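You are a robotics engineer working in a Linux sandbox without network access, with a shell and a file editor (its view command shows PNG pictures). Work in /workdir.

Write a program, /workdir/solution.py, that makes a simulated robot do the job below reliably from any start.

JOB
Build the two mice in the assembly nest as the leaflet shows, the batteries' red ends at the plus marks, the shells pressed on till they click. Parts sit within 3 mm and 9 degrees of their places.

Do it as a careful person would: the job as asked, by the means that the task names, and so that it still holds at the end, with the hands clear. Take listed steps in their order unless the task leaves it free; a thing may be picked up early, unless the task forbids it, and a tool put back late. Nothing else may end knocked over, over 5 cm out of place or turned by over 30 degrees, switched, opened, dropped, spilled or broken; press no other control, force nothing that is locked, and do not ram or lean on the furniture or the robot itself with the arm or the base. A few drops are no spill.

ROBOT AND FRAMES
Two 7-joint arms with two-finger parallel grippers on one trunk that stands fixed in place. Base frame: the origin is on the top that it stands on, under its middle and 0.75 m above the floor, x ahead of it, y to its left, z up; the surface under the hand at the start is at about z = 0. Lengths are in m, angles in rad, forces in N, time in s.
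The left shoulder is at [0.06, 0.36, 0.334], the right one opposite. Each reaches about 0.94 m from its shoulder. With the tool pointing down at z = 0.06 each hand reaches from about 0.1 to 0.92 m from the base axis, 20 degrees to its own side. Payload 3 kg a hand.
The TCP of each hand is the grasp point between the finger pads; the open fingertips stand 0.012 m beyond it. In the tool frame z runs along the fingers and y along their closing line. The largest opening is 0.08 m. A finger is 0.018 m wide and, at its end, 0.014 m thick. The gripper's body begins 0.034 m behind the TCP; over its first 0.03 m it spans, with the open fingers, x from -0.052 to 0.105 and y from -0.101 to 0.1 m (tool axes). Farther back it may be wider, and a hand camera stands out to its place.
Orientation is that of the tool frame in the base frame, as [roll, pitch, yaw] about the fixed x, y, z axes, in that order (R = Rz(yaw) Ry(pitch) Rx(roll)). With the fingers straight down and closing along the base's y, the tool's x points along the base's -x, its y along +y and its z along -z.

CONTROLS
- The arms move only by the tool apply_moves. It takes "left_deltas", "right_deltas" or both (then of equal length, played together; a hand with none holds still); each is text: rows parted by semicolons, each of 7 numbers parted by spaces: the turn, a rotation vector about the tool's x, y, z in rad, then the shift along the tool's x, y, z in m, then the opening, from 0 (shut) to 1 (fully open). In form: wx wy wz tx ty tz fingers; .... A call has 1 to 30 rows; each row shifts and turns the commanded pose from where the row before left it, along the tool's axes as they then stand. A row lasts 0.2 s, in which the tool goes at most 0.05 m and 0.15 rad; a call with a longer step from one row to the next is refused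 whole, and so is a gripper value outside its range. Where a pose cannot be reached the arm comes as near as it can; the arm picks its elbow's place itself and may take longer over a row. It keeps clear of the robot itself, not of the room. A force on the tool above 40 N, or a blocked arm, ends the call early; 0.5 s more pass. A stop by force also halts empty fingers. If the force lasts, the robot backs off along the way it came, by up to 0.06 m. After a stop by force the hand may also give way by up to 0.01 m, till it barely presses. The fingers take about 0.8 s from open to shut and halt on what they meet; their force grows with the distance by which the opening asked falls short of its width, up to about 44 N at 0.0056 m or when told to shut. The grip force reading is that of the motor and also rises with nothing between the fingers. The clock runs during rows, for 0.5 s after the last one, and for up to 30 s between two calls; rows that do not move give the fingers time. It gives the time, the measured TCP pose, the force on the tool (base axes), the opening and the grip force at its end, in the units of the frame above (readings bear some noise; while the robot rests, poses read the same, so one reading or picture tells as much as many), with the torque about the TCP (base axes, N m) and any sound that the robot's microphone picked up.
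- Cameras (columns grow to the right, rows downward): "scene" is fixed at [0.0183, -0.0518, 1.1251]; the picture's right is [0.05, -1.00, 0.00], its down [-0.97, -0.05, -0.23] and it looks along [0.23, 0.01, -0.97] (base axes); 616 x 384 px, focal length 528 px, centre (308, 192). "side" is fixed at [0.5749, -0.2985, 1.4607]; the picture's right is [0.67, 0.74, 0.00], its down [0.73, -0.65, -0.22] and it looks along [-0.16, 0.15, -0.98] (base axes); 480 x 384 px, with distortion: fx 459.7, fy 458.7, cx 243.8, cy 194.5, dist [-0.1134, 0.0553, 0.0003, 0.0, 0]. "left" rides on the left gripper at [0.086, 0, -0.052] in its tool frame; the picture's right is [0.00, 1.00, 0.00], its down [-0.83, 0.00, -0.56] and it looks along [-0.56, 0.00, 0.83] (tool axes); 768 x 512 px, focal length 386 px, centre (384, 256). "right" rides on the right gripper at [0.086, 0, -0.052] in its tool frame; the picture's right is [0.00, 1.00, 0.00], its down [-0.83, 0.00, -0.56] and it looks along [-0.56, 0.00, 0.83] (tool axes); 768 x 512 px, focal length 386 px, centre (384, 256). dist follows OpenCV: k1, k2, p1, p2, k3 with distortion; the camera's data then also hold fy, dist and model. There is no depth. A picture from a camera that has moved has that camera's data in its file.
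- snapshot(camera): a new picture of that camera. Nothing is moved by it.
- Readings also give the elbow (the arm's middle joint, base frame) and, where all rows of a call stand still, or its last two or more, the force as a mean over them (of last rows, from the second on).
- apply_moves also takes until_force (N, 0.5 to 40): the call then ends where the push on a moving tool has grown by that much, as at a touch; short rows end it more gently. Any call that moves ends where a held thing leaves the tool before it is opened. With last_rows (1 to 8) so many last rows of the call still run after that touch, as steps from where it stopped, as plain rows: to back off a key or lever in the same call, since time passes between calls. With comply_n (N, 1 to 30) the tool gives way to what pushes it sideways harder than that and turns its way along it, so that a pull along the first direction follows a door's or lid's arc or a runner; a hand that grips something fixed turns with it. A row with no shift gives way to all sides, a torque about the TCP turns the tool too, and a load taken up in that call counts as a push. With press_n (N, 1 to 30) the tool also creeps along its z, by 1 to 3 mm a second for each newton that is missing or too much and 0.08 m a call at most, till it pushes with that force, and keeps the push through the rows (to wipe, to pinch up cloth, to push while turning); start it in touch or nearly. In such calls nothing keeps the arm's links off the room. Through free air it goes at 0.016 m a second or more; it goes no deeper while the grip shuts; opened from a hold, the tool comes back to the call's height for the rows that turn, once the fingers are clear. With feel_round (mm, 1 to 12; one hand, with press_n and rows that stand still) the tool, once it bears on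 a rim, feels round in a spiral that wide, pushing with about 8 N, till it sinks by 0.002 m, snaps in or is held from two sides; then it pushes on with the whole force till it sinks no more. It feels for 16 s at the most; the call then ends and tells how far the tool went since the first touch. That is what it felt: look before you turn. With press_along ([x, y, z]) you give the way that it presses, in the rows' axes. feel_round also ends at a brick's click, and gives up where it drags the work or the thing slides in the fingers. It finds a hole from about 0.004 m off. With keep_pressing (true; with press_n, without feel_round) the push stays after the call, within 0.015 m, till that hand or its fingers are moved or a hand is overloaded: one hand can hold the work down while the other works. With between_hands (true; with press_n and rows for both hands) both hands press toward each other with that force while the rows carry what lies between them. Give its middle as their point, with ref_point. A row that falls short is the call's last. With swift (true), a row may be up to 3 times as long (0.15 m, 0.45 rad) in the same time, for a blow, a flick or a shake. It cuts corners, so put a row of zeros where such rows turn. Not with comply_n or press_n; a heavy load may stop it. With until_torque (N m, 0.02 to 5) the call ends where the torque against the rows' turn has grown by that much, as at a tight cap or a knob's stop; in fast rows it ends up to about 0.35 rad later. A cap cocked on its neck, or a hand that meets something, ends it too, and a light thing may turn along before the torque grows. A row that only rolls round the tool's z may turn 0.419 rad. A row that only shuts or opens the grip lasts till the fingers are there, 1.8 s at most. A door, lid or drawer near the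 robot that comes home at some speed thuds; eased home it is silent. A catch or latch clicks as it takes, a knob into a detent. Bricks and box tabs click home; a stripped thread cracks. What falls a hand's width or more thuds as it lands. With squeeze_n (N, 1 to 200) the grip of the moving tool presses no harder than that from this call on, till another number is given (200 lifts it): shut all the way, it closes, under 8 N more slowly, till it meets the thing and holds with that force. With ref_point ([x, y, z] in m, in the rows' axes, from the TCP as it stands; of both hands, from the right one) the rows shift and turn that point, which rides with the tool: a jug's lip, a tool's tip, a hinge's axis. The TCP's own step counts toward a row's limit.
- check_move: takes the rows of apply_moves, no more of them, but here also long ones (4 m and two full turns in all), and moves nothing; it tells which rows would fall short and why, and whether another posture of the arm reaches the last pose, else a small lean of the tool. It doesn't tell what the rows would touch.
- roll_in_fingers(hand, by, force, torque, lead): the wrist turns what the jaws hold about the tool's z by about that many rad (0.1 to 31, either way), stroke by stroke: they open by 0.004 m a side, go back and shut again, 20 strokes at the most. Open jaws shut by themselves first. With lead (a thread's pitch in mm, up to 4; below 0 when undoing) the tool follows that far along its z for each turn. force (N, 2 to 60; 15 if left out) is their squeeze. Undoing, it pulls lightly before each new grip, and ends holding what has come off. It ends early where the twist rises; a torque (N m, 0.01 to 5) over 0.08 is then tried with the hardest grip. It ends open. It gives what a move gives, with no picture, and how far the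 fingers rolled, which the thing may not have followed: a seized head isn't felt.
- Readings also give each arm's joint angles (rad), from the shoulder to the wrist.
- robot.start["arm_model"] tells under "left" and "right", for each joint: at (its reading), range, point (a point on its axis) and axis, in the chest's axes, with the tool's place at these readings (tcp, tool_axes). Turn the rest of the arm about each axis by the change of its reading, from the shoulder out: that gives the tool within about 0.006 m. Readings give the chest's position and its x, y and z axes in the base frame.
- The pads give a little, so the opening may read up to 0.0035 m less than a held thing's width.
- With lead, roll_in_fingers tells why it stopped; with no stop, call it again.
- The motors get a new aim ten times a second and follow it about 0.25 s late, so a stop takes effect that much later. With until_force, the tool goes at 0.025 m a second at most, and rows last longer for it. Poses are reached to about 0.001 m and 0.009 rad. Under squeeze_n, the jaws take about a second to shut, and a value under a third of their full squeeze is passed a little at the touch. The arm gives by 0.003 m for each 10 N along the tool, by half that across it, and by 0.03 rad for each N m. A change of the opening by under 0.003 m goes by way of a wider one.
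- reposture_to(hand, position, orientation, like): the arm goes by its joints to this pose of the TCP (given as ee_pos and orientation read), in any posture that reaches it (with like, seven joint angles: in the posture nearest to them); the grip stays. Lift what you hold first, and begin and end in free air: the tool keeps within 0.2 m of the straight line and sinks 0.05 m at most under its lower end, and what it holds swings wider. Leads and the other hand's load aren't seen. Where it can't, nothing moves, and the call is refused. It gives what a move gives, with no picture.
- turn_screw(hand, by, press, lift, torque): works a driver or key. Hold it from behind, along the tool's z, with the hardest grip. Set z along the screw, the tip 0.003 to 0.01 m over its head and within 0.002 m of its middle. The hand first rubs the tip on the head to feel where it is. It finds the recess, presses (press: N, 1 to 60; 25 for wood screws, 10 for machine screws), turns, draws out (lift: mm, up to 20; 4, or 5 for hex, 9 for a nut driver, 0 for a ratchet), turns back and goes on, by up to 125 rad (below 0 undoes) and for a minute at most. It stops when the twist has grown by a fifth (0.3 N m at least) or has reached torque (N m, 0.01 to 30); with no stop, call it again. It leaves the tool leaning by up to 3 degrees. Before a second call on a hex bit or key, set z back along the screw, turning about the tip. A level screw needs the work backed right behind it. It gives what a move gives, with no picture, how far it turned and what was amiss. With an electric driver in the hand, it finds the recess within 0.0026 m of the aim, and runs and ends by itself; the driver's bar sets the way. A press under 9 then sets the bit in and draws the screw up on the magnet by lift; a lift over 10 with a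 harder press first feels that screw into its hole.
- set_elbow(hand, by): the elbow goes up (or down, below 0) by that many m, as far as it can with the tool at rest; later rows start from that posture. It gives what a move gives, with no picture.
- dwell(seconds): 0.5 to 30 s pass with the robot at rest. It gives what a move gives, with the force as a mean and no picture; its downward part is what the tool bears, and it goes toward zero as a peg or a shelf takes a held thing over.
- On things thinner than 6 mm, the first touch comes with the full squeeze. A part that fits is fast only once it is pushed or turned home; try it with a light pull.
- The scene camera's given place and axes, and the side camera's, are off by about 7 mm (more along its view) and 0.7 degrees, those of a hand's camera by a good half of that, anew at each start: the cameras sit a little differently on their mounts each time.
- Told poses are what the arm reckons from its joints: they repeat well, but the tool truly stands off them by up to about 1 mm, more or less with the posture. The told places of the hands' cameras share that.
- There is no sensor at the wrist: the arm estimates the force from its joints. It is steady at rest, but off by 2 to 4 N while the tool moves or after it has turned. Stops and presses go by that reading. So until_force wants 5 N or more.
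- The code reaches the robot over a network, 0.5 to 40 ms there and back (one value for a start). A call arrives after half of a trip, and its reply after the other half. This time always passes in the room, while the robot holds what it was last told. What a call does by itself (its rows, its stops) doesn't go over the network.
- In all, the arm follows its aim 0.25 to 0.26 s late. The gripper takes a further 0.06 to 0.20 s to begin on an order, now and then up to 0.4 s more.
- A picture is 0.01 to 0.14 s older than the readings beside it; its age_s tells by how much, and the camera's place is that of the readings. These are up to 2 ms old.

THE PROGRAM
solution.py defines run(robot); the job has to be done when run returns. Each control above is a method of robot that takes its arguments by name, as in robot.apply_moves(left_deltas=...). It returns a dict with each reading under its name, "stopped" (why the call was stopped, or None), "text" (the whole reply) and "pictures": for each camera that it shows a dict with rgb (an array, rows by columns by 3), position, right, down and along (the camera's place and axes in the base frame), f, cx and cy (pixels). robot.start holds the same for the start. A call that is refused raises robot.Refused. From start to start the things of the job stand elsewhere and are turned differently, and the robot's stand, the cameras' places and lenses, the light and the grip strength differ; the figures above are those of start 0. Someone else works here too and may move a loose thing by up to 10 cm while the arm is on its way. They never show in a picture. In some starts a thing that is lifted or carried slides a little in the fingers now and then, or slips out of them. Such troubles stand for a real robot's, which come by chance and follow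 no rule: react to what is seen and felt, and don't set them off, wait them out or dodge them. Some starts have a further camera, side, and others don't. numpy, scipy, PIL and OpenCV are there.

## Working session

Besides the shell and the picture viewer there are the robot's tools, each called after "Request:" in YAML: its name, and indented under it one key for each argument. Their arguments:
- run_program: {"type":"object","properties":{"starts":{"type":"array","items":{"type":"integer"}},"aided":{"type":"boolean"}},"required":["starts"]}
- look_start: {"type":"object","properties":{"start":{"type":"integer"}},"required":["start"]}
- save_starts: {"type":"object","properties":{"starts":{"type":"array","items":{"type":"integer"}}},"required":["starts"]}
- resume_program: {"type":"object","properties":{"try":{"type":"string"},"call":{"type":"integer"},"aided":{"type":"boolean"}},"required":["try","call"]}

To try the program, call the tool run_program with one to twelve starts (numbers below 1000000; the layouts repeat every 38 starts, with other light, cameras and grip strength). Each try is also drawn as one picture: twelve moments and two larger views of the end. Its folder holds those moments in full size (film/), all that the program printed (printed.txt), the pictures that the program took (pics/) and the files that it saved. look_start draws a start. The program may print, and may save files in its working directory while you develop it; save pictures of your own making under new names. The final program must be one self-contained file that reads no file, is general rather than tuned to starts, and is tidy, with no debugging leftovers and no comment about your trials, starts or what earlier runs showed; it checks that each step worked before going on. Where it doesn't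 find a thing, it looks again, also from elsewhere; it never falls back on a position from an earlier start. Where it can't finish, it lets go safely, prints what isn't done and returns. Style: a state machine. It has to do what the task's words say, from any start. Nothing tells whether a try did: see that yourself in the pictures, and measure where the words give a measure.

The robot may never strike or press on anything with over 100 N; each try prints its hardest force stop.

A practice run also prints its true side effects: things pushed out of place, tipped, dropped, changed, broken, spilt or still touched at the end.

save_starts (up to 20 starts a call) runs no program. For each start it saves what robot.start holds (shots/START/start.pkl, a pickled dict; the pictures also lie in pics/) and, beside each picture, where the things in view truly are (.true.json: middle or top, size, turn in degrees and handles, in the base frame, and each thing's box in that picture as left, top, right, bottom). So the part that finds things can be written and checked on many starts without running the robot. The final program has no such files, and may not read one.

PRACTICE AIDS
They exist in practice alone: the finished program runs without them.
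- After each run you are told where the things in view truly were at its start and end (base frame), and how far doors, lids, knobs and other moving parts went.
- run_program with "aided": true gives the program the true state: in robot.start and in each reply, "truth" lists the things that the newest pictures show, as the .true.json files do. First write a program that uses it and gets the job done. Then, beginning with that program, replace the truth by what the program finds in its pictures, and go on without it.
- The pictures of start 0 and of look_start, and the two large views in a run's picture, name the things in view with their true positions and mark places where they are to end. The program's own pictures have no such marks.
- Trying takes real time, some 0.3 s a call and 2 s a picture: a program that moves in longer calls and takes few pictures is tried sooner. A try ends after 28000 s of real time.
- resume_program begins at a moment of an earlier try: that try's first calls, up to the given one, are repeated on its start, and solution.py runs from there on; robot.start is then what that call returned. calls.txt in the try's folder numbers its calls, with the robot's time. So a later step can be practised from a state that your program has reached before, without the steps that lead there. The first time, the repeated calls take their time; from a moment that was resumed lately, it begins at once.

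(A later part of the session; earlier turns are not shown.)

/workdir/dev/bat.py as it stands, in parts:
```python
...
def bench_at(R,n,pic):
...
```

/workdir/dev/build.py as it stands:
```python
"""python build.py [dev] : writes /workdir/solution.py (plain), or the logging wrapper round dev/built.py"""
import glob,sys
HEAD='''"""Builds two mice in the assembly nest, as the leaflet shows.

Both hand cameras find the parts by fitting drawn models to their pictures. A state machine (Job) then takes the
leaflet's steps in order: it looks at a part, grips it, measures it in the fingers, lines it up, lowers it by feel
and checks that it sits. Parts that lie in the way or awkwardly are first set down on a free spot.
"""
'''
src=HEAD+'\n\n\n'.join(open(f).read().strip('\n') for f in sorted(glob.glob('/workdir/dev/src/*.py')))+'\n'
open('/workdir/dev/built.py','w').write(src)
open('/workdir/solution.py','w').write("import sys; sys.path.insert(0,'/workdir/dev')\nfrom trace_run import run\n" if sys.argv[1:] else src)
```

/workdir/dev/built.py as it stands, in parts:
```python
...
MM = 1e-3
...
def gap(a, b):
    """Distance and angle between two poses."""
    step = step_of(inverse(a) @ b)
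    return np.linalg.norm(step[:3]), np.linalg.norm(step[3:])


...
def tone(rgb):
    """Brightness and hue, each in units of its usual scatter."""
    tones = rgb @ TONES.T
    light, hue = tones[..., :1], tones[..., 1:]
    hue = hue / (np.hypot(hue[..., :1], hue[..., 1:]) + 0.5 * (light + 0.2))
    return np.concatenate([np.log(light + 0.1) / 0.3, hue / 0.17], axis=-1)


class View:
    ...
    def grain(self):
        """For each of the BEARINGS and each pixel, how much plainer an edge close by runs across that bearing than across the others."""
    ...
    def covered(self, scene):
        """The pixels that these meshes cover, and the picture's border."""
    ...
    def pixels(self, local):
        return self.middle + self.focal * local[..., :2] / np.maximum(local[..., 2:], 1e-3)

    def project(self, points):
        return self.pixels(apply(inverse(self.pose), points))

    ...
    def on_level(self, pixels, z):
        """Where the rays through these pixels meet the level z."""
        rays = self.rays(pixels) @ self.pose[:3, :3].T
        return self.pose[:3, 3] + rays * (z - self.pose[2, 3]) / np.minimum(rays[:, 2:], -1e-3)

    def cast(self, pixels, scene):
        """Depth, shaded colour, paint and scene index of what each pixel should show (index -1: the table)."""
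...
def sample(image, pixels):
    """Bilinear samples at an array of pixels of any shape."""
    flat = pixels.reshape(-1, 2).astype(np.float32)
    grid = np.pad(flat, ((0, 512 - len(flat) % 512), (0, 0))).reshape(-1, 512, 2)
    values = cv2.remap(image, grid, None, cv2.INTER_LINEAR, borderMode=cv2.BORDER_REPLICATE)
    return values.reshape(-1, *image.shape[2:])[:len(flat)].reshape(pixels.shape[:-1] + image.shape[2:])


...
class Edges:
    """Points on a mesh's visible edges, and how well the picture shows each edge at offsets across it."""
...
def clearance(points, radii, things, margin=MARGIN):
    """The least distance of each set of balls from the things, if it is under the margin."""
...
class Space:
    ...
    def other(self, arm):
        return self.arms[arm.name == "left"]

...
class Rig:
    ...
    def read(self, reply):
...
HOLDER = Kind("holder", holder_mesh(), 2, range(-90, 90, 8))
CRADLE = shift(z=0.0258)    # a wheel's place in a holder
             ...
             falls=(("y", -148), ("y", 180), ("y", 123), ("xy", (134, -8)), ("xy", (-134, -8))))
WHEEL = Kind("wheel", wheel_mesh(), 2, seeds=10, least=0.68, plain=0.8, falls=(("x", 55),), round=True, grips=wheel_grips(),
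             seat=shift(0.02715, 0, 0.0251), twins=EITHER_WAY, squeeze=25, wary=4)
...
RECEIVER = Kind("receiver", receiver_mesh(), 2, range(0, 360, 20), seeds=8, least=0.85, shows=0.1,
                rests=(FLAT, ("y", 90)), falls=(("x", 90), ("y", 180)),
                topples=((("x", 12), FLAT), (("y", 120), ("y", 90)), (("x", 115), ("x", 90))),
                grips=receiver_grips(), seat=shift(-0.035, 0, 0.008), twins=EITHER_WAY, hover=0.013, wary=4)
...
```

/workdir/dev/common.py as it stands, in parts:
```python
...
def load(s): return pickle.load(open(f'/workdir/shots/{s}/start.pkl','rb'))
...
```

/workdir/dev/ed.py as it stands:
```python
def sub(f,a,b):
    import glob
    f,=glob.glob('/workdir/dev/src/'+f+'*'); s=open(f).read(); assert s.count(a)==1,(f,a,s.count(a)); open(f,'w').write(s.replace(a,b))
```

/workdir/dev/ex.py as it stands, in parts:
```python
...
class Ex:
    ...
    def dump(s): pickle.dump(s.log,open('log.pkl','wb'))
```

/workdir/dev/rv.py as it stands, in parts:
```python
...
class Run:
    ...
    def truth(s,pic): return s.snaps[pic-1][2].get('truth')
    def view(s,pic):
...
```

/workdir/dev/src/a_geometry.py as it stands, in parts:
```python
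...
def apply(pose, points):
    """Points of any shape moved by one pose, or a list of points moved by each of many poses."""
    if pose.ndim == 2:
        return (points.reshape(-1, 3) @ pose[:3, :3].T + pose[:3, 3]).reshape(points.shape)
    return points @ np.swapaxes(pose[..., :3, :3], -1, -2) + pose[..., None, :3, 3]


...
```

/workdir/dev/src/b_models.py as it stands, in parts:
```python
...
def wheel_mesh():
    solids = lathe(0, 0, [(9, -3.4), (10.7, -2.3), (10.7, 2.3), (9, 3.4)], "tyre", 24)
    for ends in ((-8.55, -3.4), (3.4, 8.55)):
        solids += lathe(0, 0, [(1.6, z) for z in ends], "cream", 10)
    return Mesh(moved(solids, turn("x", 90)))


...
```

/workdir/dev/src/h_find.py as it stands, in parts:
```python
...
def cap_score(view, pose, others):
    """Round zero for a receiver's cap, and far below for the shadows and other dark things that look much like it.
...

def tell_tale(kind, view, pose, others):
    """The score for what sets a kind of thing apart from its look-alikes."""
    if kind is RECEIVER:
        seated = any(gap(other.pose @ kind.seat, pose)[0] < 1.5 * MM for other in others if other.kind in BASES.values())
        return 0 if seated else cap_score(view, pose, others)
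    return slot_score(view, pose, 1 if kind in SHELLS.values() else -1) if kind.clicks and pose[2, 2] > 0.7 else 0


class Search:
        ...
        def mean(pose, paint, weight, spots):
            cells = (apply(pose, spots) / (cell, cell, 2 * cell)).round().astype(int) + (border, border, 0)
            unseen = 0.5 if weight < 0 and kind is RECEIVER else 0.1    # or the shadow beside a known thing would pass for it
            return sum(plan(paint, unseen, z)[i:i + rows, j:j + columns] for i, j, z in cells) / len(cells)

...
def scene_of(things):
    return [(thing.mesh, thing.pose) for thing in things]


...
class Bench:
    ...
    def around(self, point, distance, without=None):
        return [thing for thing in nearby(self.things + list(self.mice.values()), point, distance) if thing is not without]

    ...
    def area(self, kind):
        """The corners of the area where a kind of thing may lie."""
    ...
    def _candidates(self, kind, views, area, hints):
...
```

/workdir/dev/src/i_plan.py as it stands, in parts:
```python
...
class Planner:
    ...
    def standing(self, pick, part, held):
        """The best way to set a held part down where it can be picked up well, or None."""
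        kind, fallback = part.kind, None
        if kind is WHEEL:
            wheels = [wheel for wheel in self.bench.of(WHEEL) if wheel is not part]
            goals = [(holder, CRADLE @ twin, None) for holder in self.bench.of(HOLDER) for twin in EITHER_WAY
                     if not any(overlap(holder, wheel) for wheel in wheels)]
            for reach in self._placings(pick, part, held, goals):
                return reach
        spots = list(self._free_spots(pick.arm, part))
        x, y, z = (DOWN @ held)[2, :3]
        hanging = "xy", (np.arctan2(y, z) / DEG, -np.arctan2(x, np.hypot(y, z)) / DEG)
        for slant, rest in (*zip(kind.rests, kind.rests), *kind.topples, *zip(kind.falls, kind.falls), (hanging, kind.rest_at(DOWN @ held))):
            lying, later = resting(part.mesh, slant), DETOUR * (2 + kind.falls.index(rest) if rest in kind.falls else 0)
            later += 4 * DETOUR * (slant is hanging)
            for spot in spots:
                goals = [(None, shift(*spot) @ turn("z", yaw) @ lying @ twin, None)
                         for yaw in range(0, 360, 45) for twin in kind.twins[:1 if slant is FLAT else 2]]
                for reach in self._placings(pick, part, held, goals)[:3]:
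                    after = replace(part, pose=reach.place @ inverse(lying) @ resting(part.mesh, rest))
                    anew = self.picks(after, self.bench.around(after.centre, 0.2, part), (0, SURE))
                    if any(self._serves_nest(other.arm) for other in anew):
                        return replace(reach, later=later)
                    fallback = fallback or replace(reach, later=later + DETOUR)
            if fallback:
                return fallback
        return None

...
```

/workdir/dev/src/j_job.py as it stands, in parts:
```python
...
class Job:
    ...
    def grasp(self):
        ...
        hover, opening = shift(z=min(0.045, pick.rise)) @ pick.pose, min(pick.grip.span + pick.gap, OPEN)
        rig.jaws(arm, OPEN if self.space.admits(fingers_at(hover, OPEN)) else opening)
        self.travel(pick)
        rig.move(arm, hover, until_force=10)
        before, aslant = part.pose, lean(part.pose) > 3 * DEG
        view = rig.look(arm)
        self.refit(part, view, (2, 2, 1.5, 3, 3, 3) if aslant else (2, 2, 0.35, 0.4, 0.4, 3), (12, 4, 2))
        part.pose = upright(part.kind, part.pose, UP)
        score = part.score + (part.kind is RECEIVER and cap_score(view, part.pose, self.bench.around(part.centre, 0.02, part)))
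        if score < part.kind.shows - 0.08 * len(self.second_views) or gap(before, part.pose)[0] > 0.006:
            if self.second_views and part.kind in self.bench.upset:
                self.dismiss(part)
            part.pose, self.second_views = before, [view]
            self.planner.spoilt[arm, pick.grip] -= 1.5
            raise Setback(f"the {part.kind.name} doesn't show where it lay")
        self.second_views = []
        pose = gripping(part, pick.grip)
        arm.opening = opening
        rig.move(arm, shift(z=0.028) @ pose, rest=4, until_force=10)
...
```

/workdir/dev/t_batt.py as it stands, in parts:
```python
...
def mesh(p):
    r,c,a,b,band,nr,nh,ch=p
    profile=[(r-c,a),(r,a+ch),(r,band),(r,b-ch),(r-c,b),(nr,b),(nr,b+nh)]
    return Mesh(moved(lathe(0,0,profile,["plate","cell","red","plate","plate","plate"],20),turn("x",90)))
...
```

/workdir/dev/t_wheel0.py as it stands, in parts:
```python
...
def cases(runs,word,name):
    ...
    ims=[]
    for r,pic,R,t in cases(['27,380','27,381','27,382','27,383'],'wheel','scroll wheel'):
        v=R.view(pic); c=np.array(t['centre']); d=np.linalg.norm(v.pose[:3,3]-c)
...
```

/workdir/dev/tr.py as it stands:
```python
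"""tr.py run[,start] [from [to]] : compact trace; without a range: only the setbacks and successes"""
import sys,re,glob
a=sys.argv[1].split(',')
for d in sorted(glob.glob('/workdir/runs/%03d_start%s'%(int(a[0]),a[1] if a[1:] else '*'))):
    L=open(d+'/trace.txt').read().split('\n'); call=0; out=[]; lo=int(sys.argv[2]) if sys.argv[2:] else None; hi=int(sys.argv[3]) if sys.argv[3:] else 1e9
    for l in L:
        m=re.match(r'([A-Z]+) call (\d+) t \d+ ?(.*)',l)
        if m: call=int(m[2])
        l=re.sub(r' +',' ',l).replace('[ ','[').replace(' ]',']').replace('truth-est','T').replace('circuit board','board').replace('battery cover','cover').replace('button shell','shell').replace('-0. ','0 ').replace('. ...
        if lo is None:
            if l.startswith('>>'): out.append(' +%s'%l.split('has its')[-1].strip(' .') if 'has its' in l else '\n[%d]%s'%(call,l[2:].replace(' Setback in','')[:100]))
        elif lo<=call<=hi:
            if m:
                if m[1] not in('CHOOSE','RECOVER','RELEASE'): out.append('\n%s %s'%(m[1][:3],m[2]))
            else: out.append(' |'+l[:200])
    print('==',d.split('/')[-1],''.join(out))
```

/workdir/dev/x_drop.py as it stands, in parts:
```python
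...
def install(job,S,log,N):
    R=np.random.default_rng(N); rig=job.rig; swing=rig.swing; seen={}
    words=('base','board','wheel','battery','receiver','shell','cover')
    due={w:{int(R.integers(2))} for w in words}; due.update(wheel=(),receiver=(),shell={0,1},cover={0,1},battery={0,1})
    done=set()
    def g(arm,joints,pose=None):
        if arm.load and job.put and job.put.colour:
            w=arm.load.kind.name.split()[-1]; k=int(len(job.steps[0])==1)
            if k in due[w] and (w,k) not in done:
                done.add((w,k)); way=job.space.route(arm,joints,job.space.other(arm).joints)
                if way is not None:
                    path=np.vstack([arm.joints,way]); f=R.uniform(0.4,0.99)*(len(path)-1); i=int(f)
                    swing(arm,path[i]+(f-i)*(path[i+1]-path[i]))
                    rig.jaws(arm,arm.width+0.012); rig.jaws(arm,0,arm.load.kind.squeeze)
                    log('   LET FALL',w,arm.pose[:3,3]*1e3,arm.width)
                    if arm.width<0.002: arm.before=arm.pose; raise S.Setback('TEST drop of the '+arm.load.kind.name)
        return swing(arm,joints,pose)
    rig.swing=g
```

View /workdir/v/rv.png

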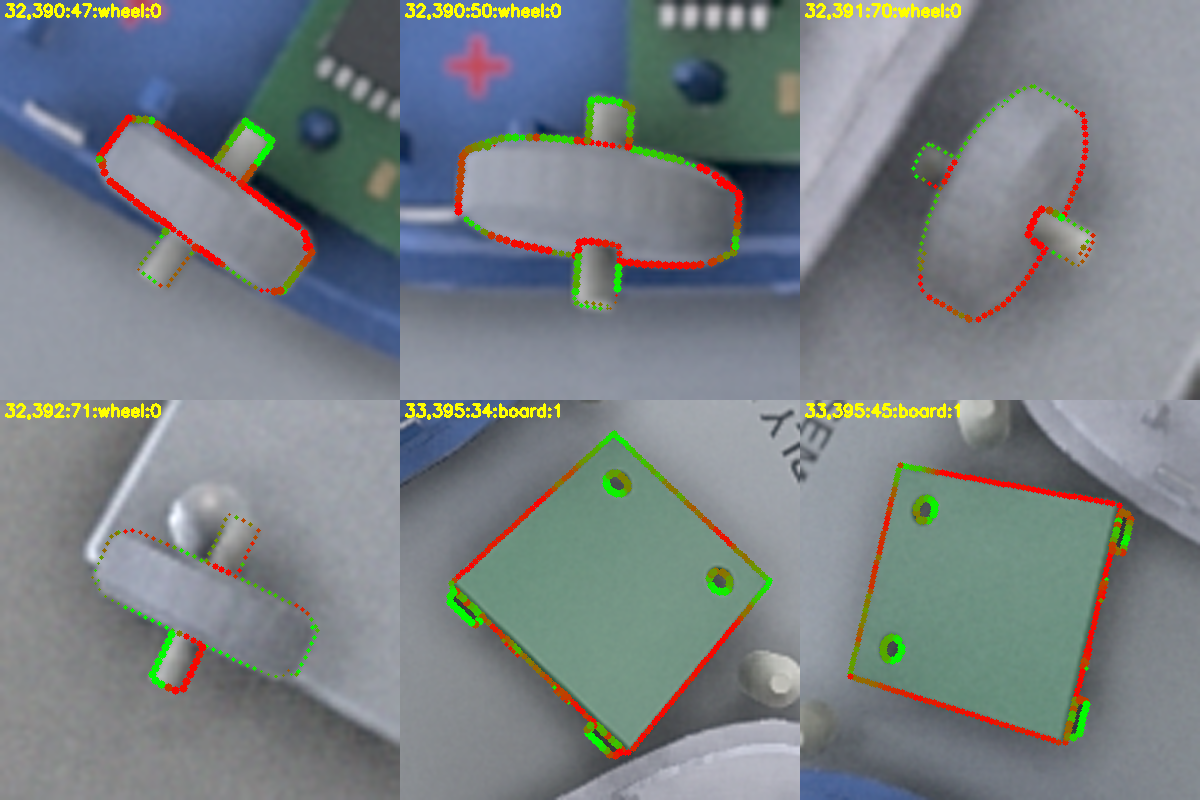

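```bash
cd /workdir/dev; export OMP_NUM_THREADS=1; cat t_wheel0.py | head -24; cat > g_wh.py <<'E'
from t_wheel0 import *
from bat import bench_at
def gs(v,t,o):
    e=Edges(v,t.mesh,t.pose,scene_of(o)+v.fingers,1); k=np.abs(e.across@BEARINGS.T).argmax(1); i,j=e.pixels.round().astype(int).T
    if len(k)<10: return 0,0,0,0
    g=v.grain[k,j,i]; out=e.outward!=0
    px=v.project(apply(t.pose,t.mesh.points)); grid=np.stack(np.meshgrid(*map(np.arange,px.min(0).round(),px.max(0).round()+1)),-1)
    _,_,paint,own=v.cast(grid.reshape(-1,2),[(t.mesh,t.pose)]); core=ndimage.binary_erosion((paint==PAINT_NAMES.index('tyre')).reshape(grid.shape[:2]),iterations=2); ax=(paint==PAINT_NAMES.index('cream')).reshape(grid.shape[:2])
    T=tone(sample(v.rgb,grid))
    if core.sum()<5: return 0,0,0,0
    return g[out].mean(),np.linalg.norm(T[core].std(0)),(np.median(T[core],0)-np.median(T[ax],0))[1] if ax.any() else 0,np.linalg.norm(np.median(T[core],0)-tone(np.array([.97,1.01,1.12])))
rows=[]
for r in sys.argv[1:]:
  C=cases([r],'wheel','scroll wheel'); n=0
  for _,pic,R,t in C[:2]+C[2::5]:
    v=R.view(pic); c=np.array(t['centre']); d=np.linalg.norm(v.pose[:3,3]-c)
    if v.covered(v.fingers)[tuple(v.project(c[None])[0].astype(int)[::-1])] or d>.3 or n>=4: continue
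    n+=1; rig,b=bench_at(R,int(r.split(',')[1]),pic); b.upset.add(WHEEL)
    b.things=[x for x in b.things if x.kind is not WHEEL]; p=v.on_level(v.middle[None],0)[0][:2]
    F=b._candidates(WHEEL,[v],np.clip(b.area(WHEEL),p-.2,p+.2),[]); W=[np.array(u['centre']) for u in R.truth(pic) if u['name']=='scroll wheel']
    for f in F:
        e=min(np.linalg.norm(f.centre-w) for w in W); lab=1 if np.linalg.norm(f.centre-c)<.003 else 0 if e>.015 else -1
        if f.score>.2: rows.append((r,pic,lab,f.score,*gs(v,f,b.around(f.centre,.02))))
    if not any(x[:3]==(r,pic,1) for x in rows): rows.append((r,pic,2,0,0,0,0,0))
  pickle.dump(rows,open('/tmp/wh_%s.pkl'%sys.argv[1],'wb'))
E
sleep 200; cat /tmp/find.txt
```

```text
"""collect pictures with a fallen thing in view: /workdir/cases/fall_<word>.pkl"""
from rv import *
import re
def cases(runs,word,name):
    out=[]
    for r in runs:
        R=Run(r); L=open(R.dir+'/trace.txt').read()
        if 'LET FALL '+word not in L: continue
        L=L.split('LET FALL '+word)[1]
        for pic in [int(x) for x in re.findall(r'found.* pic (\d+)',L)]:
            v=R.view(pic); T=[t for t in R.truth(pic) if t['name']==name and t['centre'][2]<.0245]
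            if T and v.inside(v.project(np.array([T[0]['centre']])),20)[0]: out.append((r,pic,R,T[0]))
    return out
if __name__=='__main__':
    ims=[]
    for r,pic,R,t in cases(['27,380','27,381','27,382','27,383'],'wheel','scroll wheel'):
        v=R.view(pic); c=np.array(t['centre']); d=np.linalg.norm(v.pose[:3,3]-c)
        if v.covered(v.fingers)[tuple(v.project(c[None])[0].astype(int)[::-1])]: continue
        s=Search([v],[],[]); rest=FLAT if c[2]>.009 else ('x',55)
        best=max((s.settle(WHEEL,shift(*c)@turn('z',y)@turn(*rest)) for y in range(0,360,30)),key=lambda t:t.score)
        print(r,pic,'d %.0f'%(d*1e3),'%.2f'%best.score,'like %.2f'%likeness(v,WHEEL.mesh,best.pose,rest),((best.centre-c)*1e3).round(1))
1 18 17s blubas 1.04 !3mm 179deg(0.22,-0.01)t0
7 18 14s cirboa 0.78
10 18 12s whe 0.87
11 18 14s blubatcov 1.23 !7mm -94deg(0.54,-0.53)t0; whibatcov 0.92 !2mm 29deg(0.61,0.30)t0
12 18 14s cirboa 0.78 !5mm 20deg(0.15,0.21)t24; whe 0.86
15 18 12s whe 0.90
20 18 17s rec 1.00 !8mm 1deg(0.57,-0.61)t0
21 18 12s whe 0.92
24 18 12s whe 0.81
26 18 14s whibatcov 1.09 !4mm 94deg(0.34,0.47)t0; whe 0.90
28 18 12s blubatcov 1.11 !10mm 110deg(0.14,-0.48)t0
30 18 13s whe 0.92; whe 0.90
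36 18 12s whibatcov 1.16 !7mm 13deg(0.12,0.11)t0
```

```bash
cd /workdir/dev; export OMP_NUM_THREADS=1; sed -i "s/t\['centre'\]\[2\]<.0245/(t['centre'][2]<.0245 or .03<t['centre'][2]<.042)/" t_wheel0.py; (timeout 560 python g_wh.py 27,380 27,381 27,382 27,383 28,380 28,381 28,386 > /tmp/s1.txt 2>&1 & timeout 560 python g_wh.py 32,388 32,390 32,391 32,392 > /tmp/s2.txt 2>&1; wait); tail -3 /tmp/s1.txt /tmp/s2.txt; cat > a_wh.py <<'E'
import pickle,glob,numpy as np
np.set_printoptions(suppress=True,precision=2,linewidth=150)
R=[r for f in glob.glob('/tmp/wh_*.pkl') for r in pickle.load(open(f,'rb'))]
seen={}
for r in R:
    if r[2]==1 and r[3]>seen.get(r[:2],(0,0,0,0))[3]: seen[r[:2]]=r
for r in sorted(seen.values()): print(r[:2],np.array(r[3:]))
print('no seed',[r[:2] for r in R if r[2]==2])
F=np.array([r[3:] for r in R if r[2]==0]); print(len(F)); print(np.percentile(F,[1,10,50,90,99,100],axis=0))
print(F[np.argsort(-F[:,0]-F[:,1])[:10]])
E
python a_wh.py
```

```text
('27,380', 55) [0.97 0.43 0.66 0.89 0.22]
('27,380', 56) [1.   0.41 1.07 0.93 0.44]
('27,380', 57) [1.01 0.42 0.96 0.9  0.37]
('27,380', 62) [0.96 0.39 1.05 0.83 0.63]
('27,381', 55) [0.91 0.36 0.67 1.11 0.35]
('27,381', 56) [0.83 0.31 0.83 0.89 1.15]
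('27,381', 57) [0.84 0.32 0.79 0.92 1.04]
('27,381', 66) [0.82 0.43 0.84 0.83 1.35]
('27,382', 43) [1.15 0.34 0.65 1.07 0.37]
('27,382', 44) [1.09 0.41 0.7  1.18 0.5 ]
('27,382', 45) [1.13 0.4  0.7  1.13 0.49]
('27,383', 43) [1.08 0.32 0.5  1.04 0.38]
('27,383', 44) [1.02 0.38 0.77 0.85 0.59]
('27,383', 45) [1.05 0.33 0.73 0.93 0.56]
('27,383', 72) [1.01 0.32 0.75 0.92 0.63]
('28,381', 54) [0.89 0.33 0.84 0.91 1.08]
('28,386', 55) [0.93 0.32 0.68 1.08 0.17]
('28,386', 56) [0.91 0.32 0.68 1.   0.2 ]
('32,388', 43) [0.96 0.34 0.67 1.11 0.23]
('32,388', 44) [0.99 0.35 0.62 1.11 0.31]
('32,390', 47) [0.51 0.4  0.45 1.   0.18]
('32,390', 102) [0.65 0.26 1.12 1.21 0.1 ]
('32,391', 57) [0.94 0.3  0.6  1.16 0.4 ]
('32,391', 63) [0.88 0.29 0.57 1.1  0.43]
no seed [('32,390', 48), ('32,390', 96), ('32,392', 71), ('32,392', 72), ('32,392', 122), ('28,380', 47), ('28,380', 48), ('28,381', 53)]
321
[[ 0.2  -0.07  0.12 -2.45  0.25]
 [ 0.22  0.    0.36 -0.33  0.61]
 [ 0.32  0.12  1.5   0.03  1.54]
 [ 0.58  0.21  2.21  0.65  3.07]
 [ 0.78  0.36  2.54  3.77  4.16]
 [ 0.87  0.54  2.84  4.    4.35]]
[[ 0.85  0.54  0.15 -0.03  0.86]
 [ 0.86  0.46  0.16 -0.    1.25]
 [ 0.87  0.43  0.17 -0.02  1.26]
 [ 0.75  0.29  1.72  0.13  1.89]
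 [ 0.79  0.16  0.38  0.03  1.27]
 [ 0.63  0.31  0.51  0.01  1.72]
 [ 0.76  0.14  0.27 -0.05  1.47]
 [ 0.63  0.26  1.6   0.09  2.2 ]
 [ 0.71  0.17  0.19  0.22  1.25]
 [ 0.75  0.11  0.84  0.02  1.25]]tail: option used in invalid context -- 3
```

```bash
cd /workdir/dev; export OMP_NUM_THREADS=1; cat > e1.py <<'E'
from ed import sub
sub('h_','''def tell_tale(kind, view, pose, others):''','''def axle_score(view, pose):
    """Above zero for a wheel, whose axle is yellower than its grey tyre, and below for edges that only happen to look like one."""
    outline = view.project(apply(pose, WHEEL.mesh.points))
    grid = np.stack(np.meshgrid(*map(np.arange, outline.min(0).round(), outline.max(0).round() + 1)), -1)
    paint = view.cast(grid.reshape(-1, 2), [(WHEEL.mesh, pose)])[2].reshape(grid.shape[:2])
    tyre, axle = ndimage.binary_erosion(paint == PAINT_NAMES.index("tyre"), iterations=2), paint == PAINT_NAMES.index("cream")
    if tyre.sum() < 100 or axle.sum() < 20:
        return 0
    tyre, axle = (np.median(tone(sample(view.rgb, grid[mask])), axis=0) for mask in (tyre, axle))
    unlike = np.hypot((tyre[1] - axle[1] - 1) / 0.5, np.linalg.norm(tyre - tone(0.85 * PAINT_COLOURS[PAINT_NAMES.index("tyre")])) / 2)
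    return max(0.35 * (1 - unlike ** 2), -0.2)


def tell_tale(kind, view, pose, others):''')
sub('h_','''    if kind is RECEIVER:
        seated''','''    if kind is WHEEL:
        return axle_score(view, pose) if clearance(pose[None, :3, 3], 0, [other for other in others if other.kind is HOLDER]) > 3 * MM else 0
    if kind is RECEIVER:
        seated''')
sub('g_','''wheel_mesh(), 2, seeds=10,''','''wheel_mesh(), 2, seeds=16,''')
E
python e1.py; python - <<'E'
import pickle,glob,numpy as np
np.set_printoptions(suppress=True,precision=2,linewidth=150)
R=[r for f in glob.glob('/tmp/wh_*.pkl') for r in pickle.load(open(f,'rb'))]
def tot(r): return r[3]+max(.35*(1-((r[6]-1)/.5)**2-(r[7]/2)**2),-.2)
seen={}
for r in R:
    if r[2]==1: seen[r[:2]]=max(tot(r),seen.get(r[:2],0))
print(np.sort(list(seen.values()))); print(np.sort([tot(r) for r in R if r[2]==0])[::-1][:15])
E
(python t_up.py 32,390:47:wheel 32,390:96:wheel 32,391:70:wheel > /tmp/s1.txt 2>&1 & python t_up.py 32,392:71:wheel 32,392:120:wheel 32,390:50:wheel > /tmp/s2.txt 2>&1; wait); cat /tmp/s1.txt /tmp/s2.txt
```

```text
[0.86 0.93 0.97 1.05 1.08 1.13 1.2  1.23 1.23 1.24 1.26 1.27 1.29 1.3  1.31 1.31 1.32 1.32 1.33 1.37 1.37 1.42 1.44 1.49]
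[0.76 0.7  0.67 0.66 0.65 0.6  0.59 0.56 0.55 0.55 0.51 0.51 0.5  0.48 0.47]
32,390:47:wheel 9s tilt 9 | y0: 0.85 err2 lean0; x55: -0.06 err21 lean55;
32,390:96:wheel 9s tilt 9 | y0: 0.86 err1 lean0;
32,391:70:wheel 10s tilt 9 | y0: 0.72 err1 lean0; x55: -0.01 err3 lean55;
32,392:71:wheel 9s tilt 9 | y0: 1.02 err1 lean0;
32,392:120:wheel 12s tilt 9 | y0: 1.09 err1 lean0; x55: 0.75 err3 lean57;
32,390:50:wheel 9s tilt 9 | y0: 0.98 err1 lean0; x55: -0.06 err21 lean55;
```

```bash
cd /workdir/dev; export OMP_NUM_THREADS=1; cat > e1.py <<'E'
from ed import sub
sub('h_','''    if kind is WHEEL:
        return axle_score(view, pose) if clearance(pose[None, :3, 3], 0, [other for other in others if other.kind is HOLDER]) > 3 * MM else 0
''','''    if kind is WHEEL:
        cradled = any(gap(other.pose @ CRADLE, pose)[0] < 8 * MM for other in others if other.kind is HOLDER)
        return 0 if cradled else axle_score(view, pose)
''')
sub('j_','''        score = part.score + (part.kind is RECEIVER and cap_score(view, part.pose, self.bench.around(part.centre, 0.02, part)))
        if score < part.kind.shows - 0.08 * len(self.second_views) or gap(before, part.pose)[0] > 0.006:
''','''        score = part.score + (not part.kind.clicks and tell_tale(part.kind, view, part.pose, self.bench.around(part.centre, 0.02, part)))
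        wanted = part.kind.shows * (0.7 if part.kind in self.bench.upset else 1) - 0.08 * len(self.second_views)
        if score < wanted or gap(before, part.pose)[0] > 0.006:
''')
E
python e1.py; python - <<'E'
s=open('x_drop.py').read()
s=s.replace("due.update(wheel=(),receiver=(),shell={0,1},cover={0,1},battery={0,1})","due.update(base=(),shell={0,1} if N%2 else {1},cover={0} if N%2 else {0,1}); due.update({w:() for w in R.permutation(['board','wheel','battery','receiver'])[:3]})")
open('x_drop.py','w').write(s)
E
python build.py dev; ./both.sh t_find.py 2 10 24 30;  ./both.sh t_plan.py 3 20 | tail -3 | cut -c1-200
```

```text
10 18 13s whe 0.87
24 18 13s whe 0.81
30 18 13s whe 0.92; whe 0.90
3 7s nest
20 19s whe:r g1.1 c14.6 ~bat:r g5.8 c14.4
```

Request:
run_program:
  starts: [399,407,410,412,413,416,418,421]
  aided: true

```text
start 399: the program ran to its end; ended at 2221 s after 549 calls; force stops 0; side effects: none; picture: runs/034_start399/film.png
truly, at the start (base frame, m): white mouse base middle [0.297, 0.261, 0.008], turned -104.0 degrees; circuit board middle [0.186, 0.038, 0.009], turned 152.0 degrees; scroll wheel middle [0.167, 0.208, 0.026], turned -98.0 degrees; red-tipped battery middle [0.483, 0.109, 0.005], turned -105.0 degrees; blue mouse base middle [0.513, -0.245, 0.008], turned 14.0 degrees; circuit board middle [0.486, 0.051, 0.009], turned 163.0 degrees; scroll wheel middle [0.258, -0.221, 0.026], turned -103.0 degrees; red-tipped battery middle [0.295, -0.416, 0.005], turned 59.0 degrees; white button shell middle [0.458, 0.245, 0.015], turned -64.0 degrees; white battery cover middle [0.345, 0.479, 0.015], turned 109.0 degrees; blue button shell middle [0.387, -0.255, 0.015], turned -93.0 degrees; blue battery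 cover middle [0.449, -0.401, 0.015], turned -57.0 degrees; leaflet middle [0.619, 0.04, 0.133], turned -90.0 degrees; parts holder middle [0.258, -0.221, 0.014], turned -103.0 degrees; parts holder middle [0.167, 0.208, 0.014], turned -98.0 degrees
truly, at the end (base frame, m): white mouse base middle [0.366, 0.095, 0.028], turned -90.0 degrees; circuit board middle [0.386, -0.015, 0.039], turned -89.0 degrees; scroll wheel middle [0.394, 0.096, 0.045], turned -90.0 degrees; red-tipped battery middle [0.35, 0.095, 0.033], turned -90.0 degrees; small receiver middle [0.331, 0.095, 0.037], turned 90.0 degrees; blue mouse base middle [0.366, -0.016, 0.028], turned -89.0 degrees; circuit board middle [0.386, 0.095, 0.039], turned -90.0 degrees; scroll wheel middle [0.394, -0.015, 0.045], turned -88.0 degrees; red-tipped battery middle [0.35, -0.016, 0.033], turned -89.0 degrees; small receiver middle [0.332, -0.017, 0.037], turned 91.0 degrees; white button shell middle [0.498, 0.178, 0.011], turned -10.0 degrees; white battery cover middle [0.345, 0.479, 0.015], turned 109.0 degrees; blue button shell middle [0.394, -0.015, 0.043], turned -88.0 degrees; blue battery cover middle [0.449, -0.401, 0.015], turned -57.0 degrees
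[338] Setback in ALIGN: TEST drop of the receiver
[378] Setback in ALIGN: TEST drop of the white button shell
[434] Setback in ALIGN: TEST drop of the white button shell
[444] Setback in GRASP: the white button shell doesn't show where it lay
[450] Setback in EXAMINE: what seemed to be a white button shell doesn't look like one from close by
[547] Setback in EXAMINE: the white button shell isn't where it was
[549] Not built in: the white mouse's white button shell, the white mouse's white battery cover, the blue mouse's bl | real 5186s wait 2135s

start 407: the program ran to its end; ended at 1427 s after 703 calls; force stops 0; side effects: none; picture: runs/034_start407/film.png
truly, at the start (base frame, m): white mouse base middle [0.351, 0.259, 0.008], turned -117.0 degrees; circuit board middle [0.441, 0.49, 0.009], turned 26.0 degrees; scroll wheel middle [0.167, 0.207, 0.026], turned -69.0 degrees; red-tipped battery middle [0.3, 0.14, 0.013], turned -128.0 degrees; small receiver middle [0.476, 0.37, 0.009], turned 163.0 degrees; blue mouse base middle [0.189, 0.04, 0.008], turned 131.0 degrees; circuit board middle [0.345, 0.042, 0.017], turned -131.0 degrees; scroll wheel middle [0.209, -0.123, 0.026], turned -91.0 degrees; red-tipped battery middle [0.268, -0.095, 0.005], turned -47.0 degrees; white button shell middle [0.54, 0.336, 0.015], turned -52.0 degrees; white battery cover middle [0.348, 0.437, 0.015], turned 107.0 degrees; blue button shell middle [0.425, -0.313, 0.015], turned -72.0 degrees; blue battery cover middle [0.189, -0.288, 0.015], turned -91.0 degrees; leaflet middle [0.586, 0.032, 0.133], turned -91.0 degrees
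truly, at the end (base frame, m): white mouse base middle [0.365, 0.096, 0.028], turned -91.0 degrees; circuit board middle [0.384, 0.096, 0.039], turned -89.0 degrees; scroll wheel middle [0.392, 0.096, 0.045], turned -89.0 degrees; red-tipped battery middle [0.348, 0.096, 0.033], turned -91.0 degrees; blue mouse base middle [0.366, -0.014, 0.028], turned -91.0 degrees; circuit board middle [0.386, -0.014, 0.039], turned -91.0 degrees; scroll wheel middle [0.394, -0.014, 0.045], turned -92.0 degrees; red-tipped battery middle [0.35, -0.014, 0.033], turned -91.0 degrees; white button shell middle [0.392, 0.096, 0.041], turned -88.0 degrees; white battery cover middle [0.338, 0.096, 0.042], turned -90.0 degrees; blue button shell middle [0.393, -0.015, 0.043], turned -91.0 degrees; blue battery cover middle [0.34, -0.014, 0.042], turned -91.0 degrees
[115] Setback in ALIGN: the blue base has shifted in the fingers
[147] Setback in ALIGN: TEST drop of the circuit board
[188] Setback in ALIGN: the left arm was stopped: stopped (left hand): the held thing left the tool; the commanded p
[440] Setback in ALIGN: TEST drop of the blue button shell
[495] Setback in GRASP: the left arm was stopped: stopped in row 6 (left hand): the held thing left the tool; the co
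[598] Setback in ALIGN: TEST drop of the blue battery cover
[703] Both mice are built. | real 2573s wait 1677s

start 410: the program ran to its end; ended at 2146 s after 1059 calls; force stops 0; side effects: none; picture: runs/034_start410/film.png
truly, at the start (base frame, m): white mouse base middle [0.356, 0.16, 0.008], turned -93.0 degrees; circuit board middle [0.41, 0.174, 0.014], turned -59.0 degrees; scroll wheel middle [0.232, 0.246, 0.026], turned -96.0 degrees; red-tipped battery middle [0.173, 0.05, 0.005], turned 178.0 degrees; small receiver middle [0.046, 0.232, 0.009], turned 51.0 degrees; blue mouse base middle [0.22, -0.469, 0.008], turned -66.0 degrees; circuit board middle [0.418, -0.112, 0.009], turned 166.0 degrees; scroll wheel middle [0.224, -0.265, 0.026], turned -116.0 degrees; red-tipped battery middle [0.15, -0.066, 0.005], turned -132.0 degrees; small receiver middle [0.248, -0.146, 0.009], turned 123.0 degrees; white button shell middle [0.361, 0.3, 0.015], turned -71.0 degrees; white battery cover middle [0.322, 0.398, 0.015], turned 128.0 degrees; blue button shell middle [0.535, -0.382, 0.015], turned -134.0 degrees; blue battery cover middle [0.389, -0.221, 0.015], turned -129.0 degrees; leaflet middle [0.552, -0.006, 0.133], turned -88.0 degrees
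truly, at the end (base frame, m): white mouse base middle [0.315, 0.045, 0.028], turned -90.0 degrees; circuit board middle [0.335, 0.045, 0.039], turned -90.0 degrees; scroll wheel middle [0.343, 0.044, 0.045], turned -89.0 degrees; red-tipped battery middle [0.299, 0.044, 0.033], turned -89.0 degrees; blue mouse base middle [0.316, -0.065, 0.028], turned -90.0 degrees; circuit board middle [0.336, -0.065, 0.039], turned -91.0 degrees; scroll wheel middle [0.344, -0.065, 0.045], turned -91.0 degrees; red-tipped battery middle [0.3, -0.065, 0.033], turned -90.0 degrees; white button shell middle [0.342, 0.045, 0.042], turned -90.0 degrees; white battery cover middle [0.289, 0.045, 0.042], turned -90.0 degrees; blue button shell middle [0.343, -0.065, 0.042], turned -91.0 degrees; blue battery cover middle [0.29, -0.065, 0.042], turned -90.0 degrees
[111] Setback in ALIGN: TEST drop of the circuit board
[532] Setback in GRASP: the fingers stopped 33 mm above the receiver
[635] Setback in ALIGN: TEST drop of the white button shell
[736] Setback in ALIGN: TEST drop of the blue battery cover
[760] Setback in ALIGN: the blue battery cover met something above its place
[914] Setback in ALIGN: TEST drop of the blue battery cover
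[1059] Both mice are built. | real 3413s wait 2390s

start 412: the program ran to its end; ended at 2670 s after 738 calls; force stops 0; side effects: wr bridge was pushed out of place; picture: runs/034_start412/film.png
truly, at the start (base frame, m): white mouse base middle [0.167, -0.104, 0.008], turned 127.0 degrees; circuit board middle [0.237, -0.053, 0.009], turned 43.0 degrees; red-tipped battery middle [0.101, 0.164, 0.005], turned -130.0 degrees; small receiver middle [0.458, -0.195, 0.009], turned 146.0 degrees; blue mouse base middle [0.468, -0.466, 0.008], turned -167.0 degrees; circuit board middle [0.361, -0.169, 0.019], turned -19.0 degrees; scroll wheel middle [0.34, -0.279, 0.026], turned -82.0 degrees; red-tipped battery middle [0.214, -0.438, 0.005], turned 166.0 degrees; white button shell middle [0.479, 0.276, 0.015], turned 89.0 degrees; white battery cover middle [0.465, 0.378, 0.015], turned -170.0 degrees; blue button shell middle [0.539, -0.291, 0.015], turned -98.0 degrees; blue battery cover middle [0.106, -0.229, 0.015], turned -93.0 degrees; leaflet middle [0.602, -0.024, 0.133], turned -95.0 degrees; parts holder middle [0.34, -0.279, 0.014], turned -82.0 degrees
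truly, at the end (base frame, m): white mouse base middle [0.366, -0.005, 0.028], turned -88.0 degrees; circuit board middle [0.386, -0.115, 0.039], turned -89.0 degrees; scroll wheel middle [0.393, -0.005, 0.045], turned -89.0 degrees; red-tipped battery middle [0.351, -0.116, 0.033], turned -88.0 degrees; small receiver middle [0.332, -0.116, 0.037], turned -88.0 degrees; blue mouse base middle [0.366, -0.116, 0.028], turned -88.0 degrees; circuit board middle [0.385, -0.005, 0.039], turned -89.0 degrees; scroll wheel middle [0.394, -0.115, 0.045], turned -89.0 degrees; red-tipped battery middle [0.35, -0.006, 0.033], turned -88.0 degrees; small receiver middle [0.331, -0.007, 0.037], turned -89.0 degrees; white button shell middle [0.393, -0.005, 0.042], turned -88.0 degrees; white battery cover middle [0.18, -0.101, 0.015], turned -45.0 degrees; blue button shell middle [0.365, -0.05, 0.032], turned 3.0 degrees; blue battery cover middle [0.106, -0.229, 0.015], turned -93.0 degrees
[409] Setback in ALIGN: TEST drop of the receiver
[477] Setback in ALIGN: the white button shell has shifted in the fingers
[533] Setback in ALIGN: TEST drop of the blue button shell
[543] Setback in EXAMINE: what seemed to be a blue button shell doesn't look like one from close by
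[547] Setback in EXAMINE: what seemed to be a blue button shell doesn't look like one from close by
[729] Setback in SHOVE: the fingers met something beside the blue button shell
[738] Not built in: the blue mouse's blue button shell, the white mouse's white battery cover, the blue mouse's blue | real 5283s wait 2580s

start 413: the program ran to its end; ended at 1566 s after 643 calls; force stops 0; side effects: none; picture: runs/034_start413/film.png
truly, at the start (base frame, m): white mouse base middle [0.223, 0.554, 0.008], turned 174.0 degrees; circuit board middle [0.178, 0.399, 0.009], turned 65.0 degrees; red-tipped battery middle [0.187, 0.236, 0.005], turned 69.0 degrees; small receiver middle [0.603, 0.413, 0.009], turned -53.0 degrees; blue mouse base middle [0.516, -0.228, 0.008], turned -153.0 degrees; circuit board middle [0.139, -0.091, 0.009], turned -70.0 degrees; red-tipped battery middle [0.444, 0.036, 0.013], turned 88.0 degrees; white button shell middle [0.258, 0.176, 0.015], turned -86.0 degrees; white battery cover middle [0.422, 0.532, 0.015], turned 144.0 degrees; blue button shell middle [0.346, -0.027, 0.015], turned -53.0 degrees; blue battery cover middle [0.384, -0.144, 0.015], turned 68.0 degrees; leaflet middle [0.586, 0.135, 0.133], turned -86.0 degrees; parts holder middle [0.28, 0.385, 0.014], turned -90.0 degrees; parts holder middle [0.215, -0.103, 0.014], turned -77.0 degrees
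truly, at the end (base frame, m): white mouse base middle [0.363, 0.195, 0.028], turned -91.0 degrees; circuit board middle [0.382, 0.194, 0.039], turned -91.0 degrees; red-tipped battery middle [0.347, 0.195, 0.033], turned -90.0 degrees; blue mouse base middle [0.365, 0.086, 0.028], turned -91.0 degrees; circuit board middle [0.385, 0.085, 0.039], turned -91.0 degrees; scroll wheel middle [0.393, 0.085, 0.045], turned -91.0 degrees; red-tipped battery middle [0.349, 0.086, 0.033], turned -91.0 degrees; small receiver middle [0.33, 0.086, 0.037], turned 89.0 degrees; white button shell middle [0.258, 0.176, 0.015], turned -87.0 degrees; white battery cover middle [0.422, 0.532, 0.015], turned 144.0 degrees; blue button shell middle [0.346, -0.027, 0.015], turned -53.0 degrees; blue battery cover middle [0.384, -0.144, 0.015], turned 68.0 degrees
[112] Setback in LOWER: the white base came to rest +9.4 mm off its height
[176] Setback in EXAMINE: the circuit board seems to lie elsewhere
[229] Setback in ALIGN: the circuit board met something above its place
[296] Setback in GRASP: the fingers shut to 14.3 mm on the wheel
[482] Setback in ALIGN: TEST drop of the receiver
[641] Setback in EXAMINE: the receiver isn't where it was
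[643] Not built in: the white mouse's receiver, the white mouse's white button shell, the blue mouse's blue button s | real 2777s wait 1571s

start 416: the program ran to its end; ended at 1276 s after 636 calls; force stops 1, the hardest at 40 N; side effects: none; picture: runs/034_start416/film.png
truly, at the start (base frame, m): white mouse base middle [0.582, 0.29, 0.008], turned 119.0 degrees; circuit board middle [0.377, 0.223, 0.009], turned 22.0 degrees; red-tipped battery middle [0.205, -0.031, 0.005], turned 85.0 degrees; blue mouse base middle [0.382, -0.22, 0.008], turned 51.0 degrees; circuit board middle [0.375, -0.325, 0.009], turned -176.0 degrees; scroll wheel middle [0.218, -0.301, 0.026], turned -63.0 degrees; red-tipped battery middle [0.21, -0.449, 0.005], turned -141.0 degrees; white button shell middle [0.399, 0.1, 0.015], turned -119.0 degrees; white battery cover middle [0.132, 0.107, 0.015], turned 100.0 degrees; blue button shell middle [0.462, -0.421, 0.015], turned -56.0 degrees; blue battery cover middle [0.233, -0.126, 0.015], turned -177.0 degrees; leaflet middle [0.613, -0.036, 0.133], turned -88.0 degrees; parts holder middle [0.218, -0.301, 0.014], turned -63.0 degrees; parts holder middle [0.286, 0.142, 0.014], turned -84.0 degrees
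truly, at the end (base frame, m): white mouse base middle [0.365, -0.004, 0.028], turned -91.0 degrees; circuit board middle [0.385, -0.005, 0.039], turned -91.0 degrees; scroll wheel middle [0.392, -0.005, 0.045], turned -92.0 degrees; red-tipped battery middle [0.348, -0.116, 0.033], turned -90.0 degrees; blue mouse base middle [0.364, -0.116, 0.028], turned -90.0 degrees; circuit board middle [0.384, -0.116, 0.039], turned -91.0 degrees; scroll wheel middle [0.392, -0.117, 0.045], turned -90.0 degrees; red-tipped battery middle [0.35, -0.004, 0.033], turned -91.0 degrees; white button shell middle [0.393, -0.005, 0.042], turned -91.0 degrees; white battery cover middle [0.339, -0.004, 0.042], turned -91.0 degrees; blue button shell middle [0.392, -0.116, 0.042], turned -90.0 degrees; blue battery cover middle [0.338, -0.116, 0.042], turned -91.0 degrees
[45] Setback in ALIGN: the white base has shifted in the fingers
[280] Setback in ALIGN: TEST drop of the receiver
[295] Setback in GRASP: the fingers shut to 9.0 mm on the receiver
[373] Setback in LOWER: the receiver came to rest +5.7 mm off its height
[485] Setback in ALIGN: TEST drop of the blue button shell
[603] Setback in ALIGN: TEST drop of the white battery cover
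[636] Both mice are built. | real 2122s wait 1496s

start 418: the program ran to its end; ended at 2309 s after 1143 calls; force stops 0; side effects: none; picture: runs/034_start418/film.png
truly, at the start (base frame, m): white mouse base middle [0.372, 0.159, 0.008], turned -90.0 degrees; circuit board middle [0.494, 0.323, 0.009], turned 12.0 degrees; scroll wheel middle [0.185, 0.135, 0.026], turned -83.0 degrees; red-tipped battery middle [0.59, 0.208, 0.005], turned 135.0 degrees; small receiver middle [0.257, 0.092, 0.009], turned 69.0 degrees; blue mouse base middle [0.151, -0.046, 0.008], turned 172.0 degrees; circuit board middle [0.352, -0.063, 0.017], turned 95.0 degrees; scroll wheel middle [0.202, -0.278, 0.026], turned -93.0 degrees; red-tipped battery middle [0.457, -0.506, 0.005], turned -18.0 degrees; small receiver middle [0.235, -0.154, 0.009], turned -171.0 degrees; white button shell middle [0.334, 0.269, 0.015], turned 136.0 degrees; white battery cover middle [0.372, 0.398, 0.015], turned -150.0 degrees; blue button shell middle [0.365, -0.253, 0.015], turned -14.0 degrees; blue battery cover middle [0.214, -0.473, 0.015], turned 1.0 degrees; leaflet middle [0.613, -0.057, 0.133], turned -92.0 degrees
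truly, at the end (base frame, m): white mouse base middle [0.365, -0.005, 0.028], turned -90.0 degrees; circuit board middle [0.385, -0.004, 0.039], turned -90.0 degrees; scroll wheel middle [0.393, -0.004, 0.045], turned -91.0 degrees; red-tipped battery middle [0.35, -0.005, 0.033], turned -90.0 degrees; small receiver middle [0.33, -0.005, 0.037], turned 90.0 degrees; blue mouse base middle [0.364, -0.116, 0.028], turned -91.0 degrees; circuit board middle [0.383, -0.116, 0.039], turned -91.0 degrees; scroll wheel middle [0.391, -0.116, 0.045], turned -91.0 degrees; red-tipped battery middle [0.348, -0.115, 0.033], turned -91.0 degrees; white button shell middle [0.393, -0.005, 0.042], turned -90.0 degrees; white battery cover middle [0.339, -0.005, 0.042], turned -90.0 degrees; blue button shell middle [0.391, -0.116, 0.041], turned -91.0 degrees; blue battery cover middle [0.337, -0.115, 0.043], turned -90.0 degrees
[30] Setback in GRASP: the circuit board doesn't show where it lay
[307] Setback in ALIGN: TEST drop of the battery
[426] Setback in ALIGN: TEST drop of the blue button shell
[451] Setback in LOWER: the blue button shell came to rest +7.4 mm off its height
[456] Setback in ALIGN: the blue button shell has shifted in the fingers
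[1141] Setback in CHECK: the blue battery cover doesn't seem to sit in its place
[1143] Not built in: the blue mouse's blue battery cover | real 4206s wait 2913s

start 421: the program ran to its end; ended at 1301 s after 643 calls; force stops 0; side effects: none; picture: runs/034_start421/film.png
truly, at the start (base frame, m): white mouse base middle [0.556, 0.427, 0.008], turned -169.0 degrees; circuit board middle [0.16, 0.238, 0.009], turned -160.0 degrees; scroll wheel middle [0.274, 0.3, 0.026], turned -94.0 degrees; red-tipped battery middle [0.424, 0.38, 0.005], turned -14.0 degrees; small receiver middle [0.46, 0.292, 0.009], turned 175.0 degrees; blue mouse base middle [0.225, 0.007, 0.008], turned -4.0 degrees; circuit board middle [0.461, 0.004, 0.013], turned -103.0 degrees; scroll wheel middle [0.164, -0.184, 0.026], turned -67.0 degrees; red-tipped battery middle [0.383, -0.207, 0.005], turned 173.0 degrees; small receiver middle [0.308, -0.185, 0.009], turned -145.0 degrees; white button shell middle [0.2, 0.139, 0.015], turned 30.0 degrees; white battery cover middle [0.404, 0.218, 0.015], turned 100.0 degrees; blue button shell middle [0.454, -0.321, 0.015], turned -94.0 degrees; blue battery cover middle [0.464, -0.421, 0.015], turned 137.0 degrees; leaflet middle [0.619, 0.05, 0.133], turned -89.0 degrees; parts holder middle [0.274, 0.3, 0.014], turned -94.0 degrees
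truly, at the end (base frame, m): white mouse base middle [0.365, 0.094, 0.028], turned -89.0 degrees; circuit board middle [0.385, -0.016, 0.039], turned -91.0 degrees; scroll wheel middle [0.393, 0.094, 0.045], turned -90.0 degrees; red-tipped battery middle [0.349, 0.094, 0.033], turned -89.0 degrees; small receiver middle [0.33, 0.093, 0.037], turned 91.0 degrees; blue mouse base middle [0.365, -0.015, 0.028], turned -90.0 degrees; circuit board middle [0.385, 0.094, 0.039], turned -90.0 degrees; scroll wheel middle [0.393, -0.016, 0.045], turned -90.0 degrees; red-tipped battery middle [0.349, -0.016, 0.033], turned -90.0 degrees; small receiver middle [0.331, -0.016, 0.037], turned -90.0 degrees; white button shell middle [0.393, 0.095, 0.043], turned -90.0 degrees; white battery cover middle [0.339, 0.094, 0.042], turned -90.0 degrees; blue button shell middle [0.393, -0.015, 0.043], turned -91.0 degrees; blue battery cover middle [0.339, -0.015, 0.042], turned -90.0 degrees
[40] Setback in ALIGN: the circuit board has shifted in the fingers
[46] Setback in ALIGN: the circuit board has shifted in the fingers
[76] Setback in ALIGN: the white base has shifted in the fingers
[80] Setback in ALIGN: the white base met something above its place
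[153] Setback in ALIGN: TEST drop of the circuit board
[597] Setback in GRASP: the right arm was stopped: stopped in row 6 (right hand): the held thing left the tool; the 
[643] Both mice are built. | real 2343s wait 1597s
```

```bash
cd /workdir/dev; python tr.py 34,418 | cut -c1-130 | uniq -c -f1 | head -40
```

```text
      1 == 034_start418 
      1 [25] GRASP: the board doesn't show where it lay +white base +blue base +board +board +wheel +wheel +battery
      1 [304] ALIGN: TEST drop of the battery +battery +receiver +receiver +white shell
      1 [423] ALIGN: TEST drop of the blue shell
      1 [448] LOWER: the blue shell came to rest +7.4 mm off its height
      1 [453] ALIGN: the blue shell has shifted in the fingers
      1 [512] CHECK: the blue shell doesn't seem to sit in its place +blue shell
      1 [554] ALIGN: TEST drop of the white cover +white cover
      1 [631] ALIGN: TEST drop of the blue cover
      1 [713] CHECK: the blue cover doesn't seem to sit in its place
      2 [729] ALIGN: the blue cover has shifted in the fingers
      1 [823] CHECK: the blue cover doesn't seem to sit in its place
      1 [839] ALIGN: the blue cover has shifted in the fingers
      2 [932] CHECK: the blue cover doesn't seem to sit in its place
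      2 [994] ALIGN: the blue cover has shifted in the fingers
      2 [1063] CHECK: the blue cover doesn't seem to sit in its place
      1 [1141] Not built in: the blue mouse's blue cover
```

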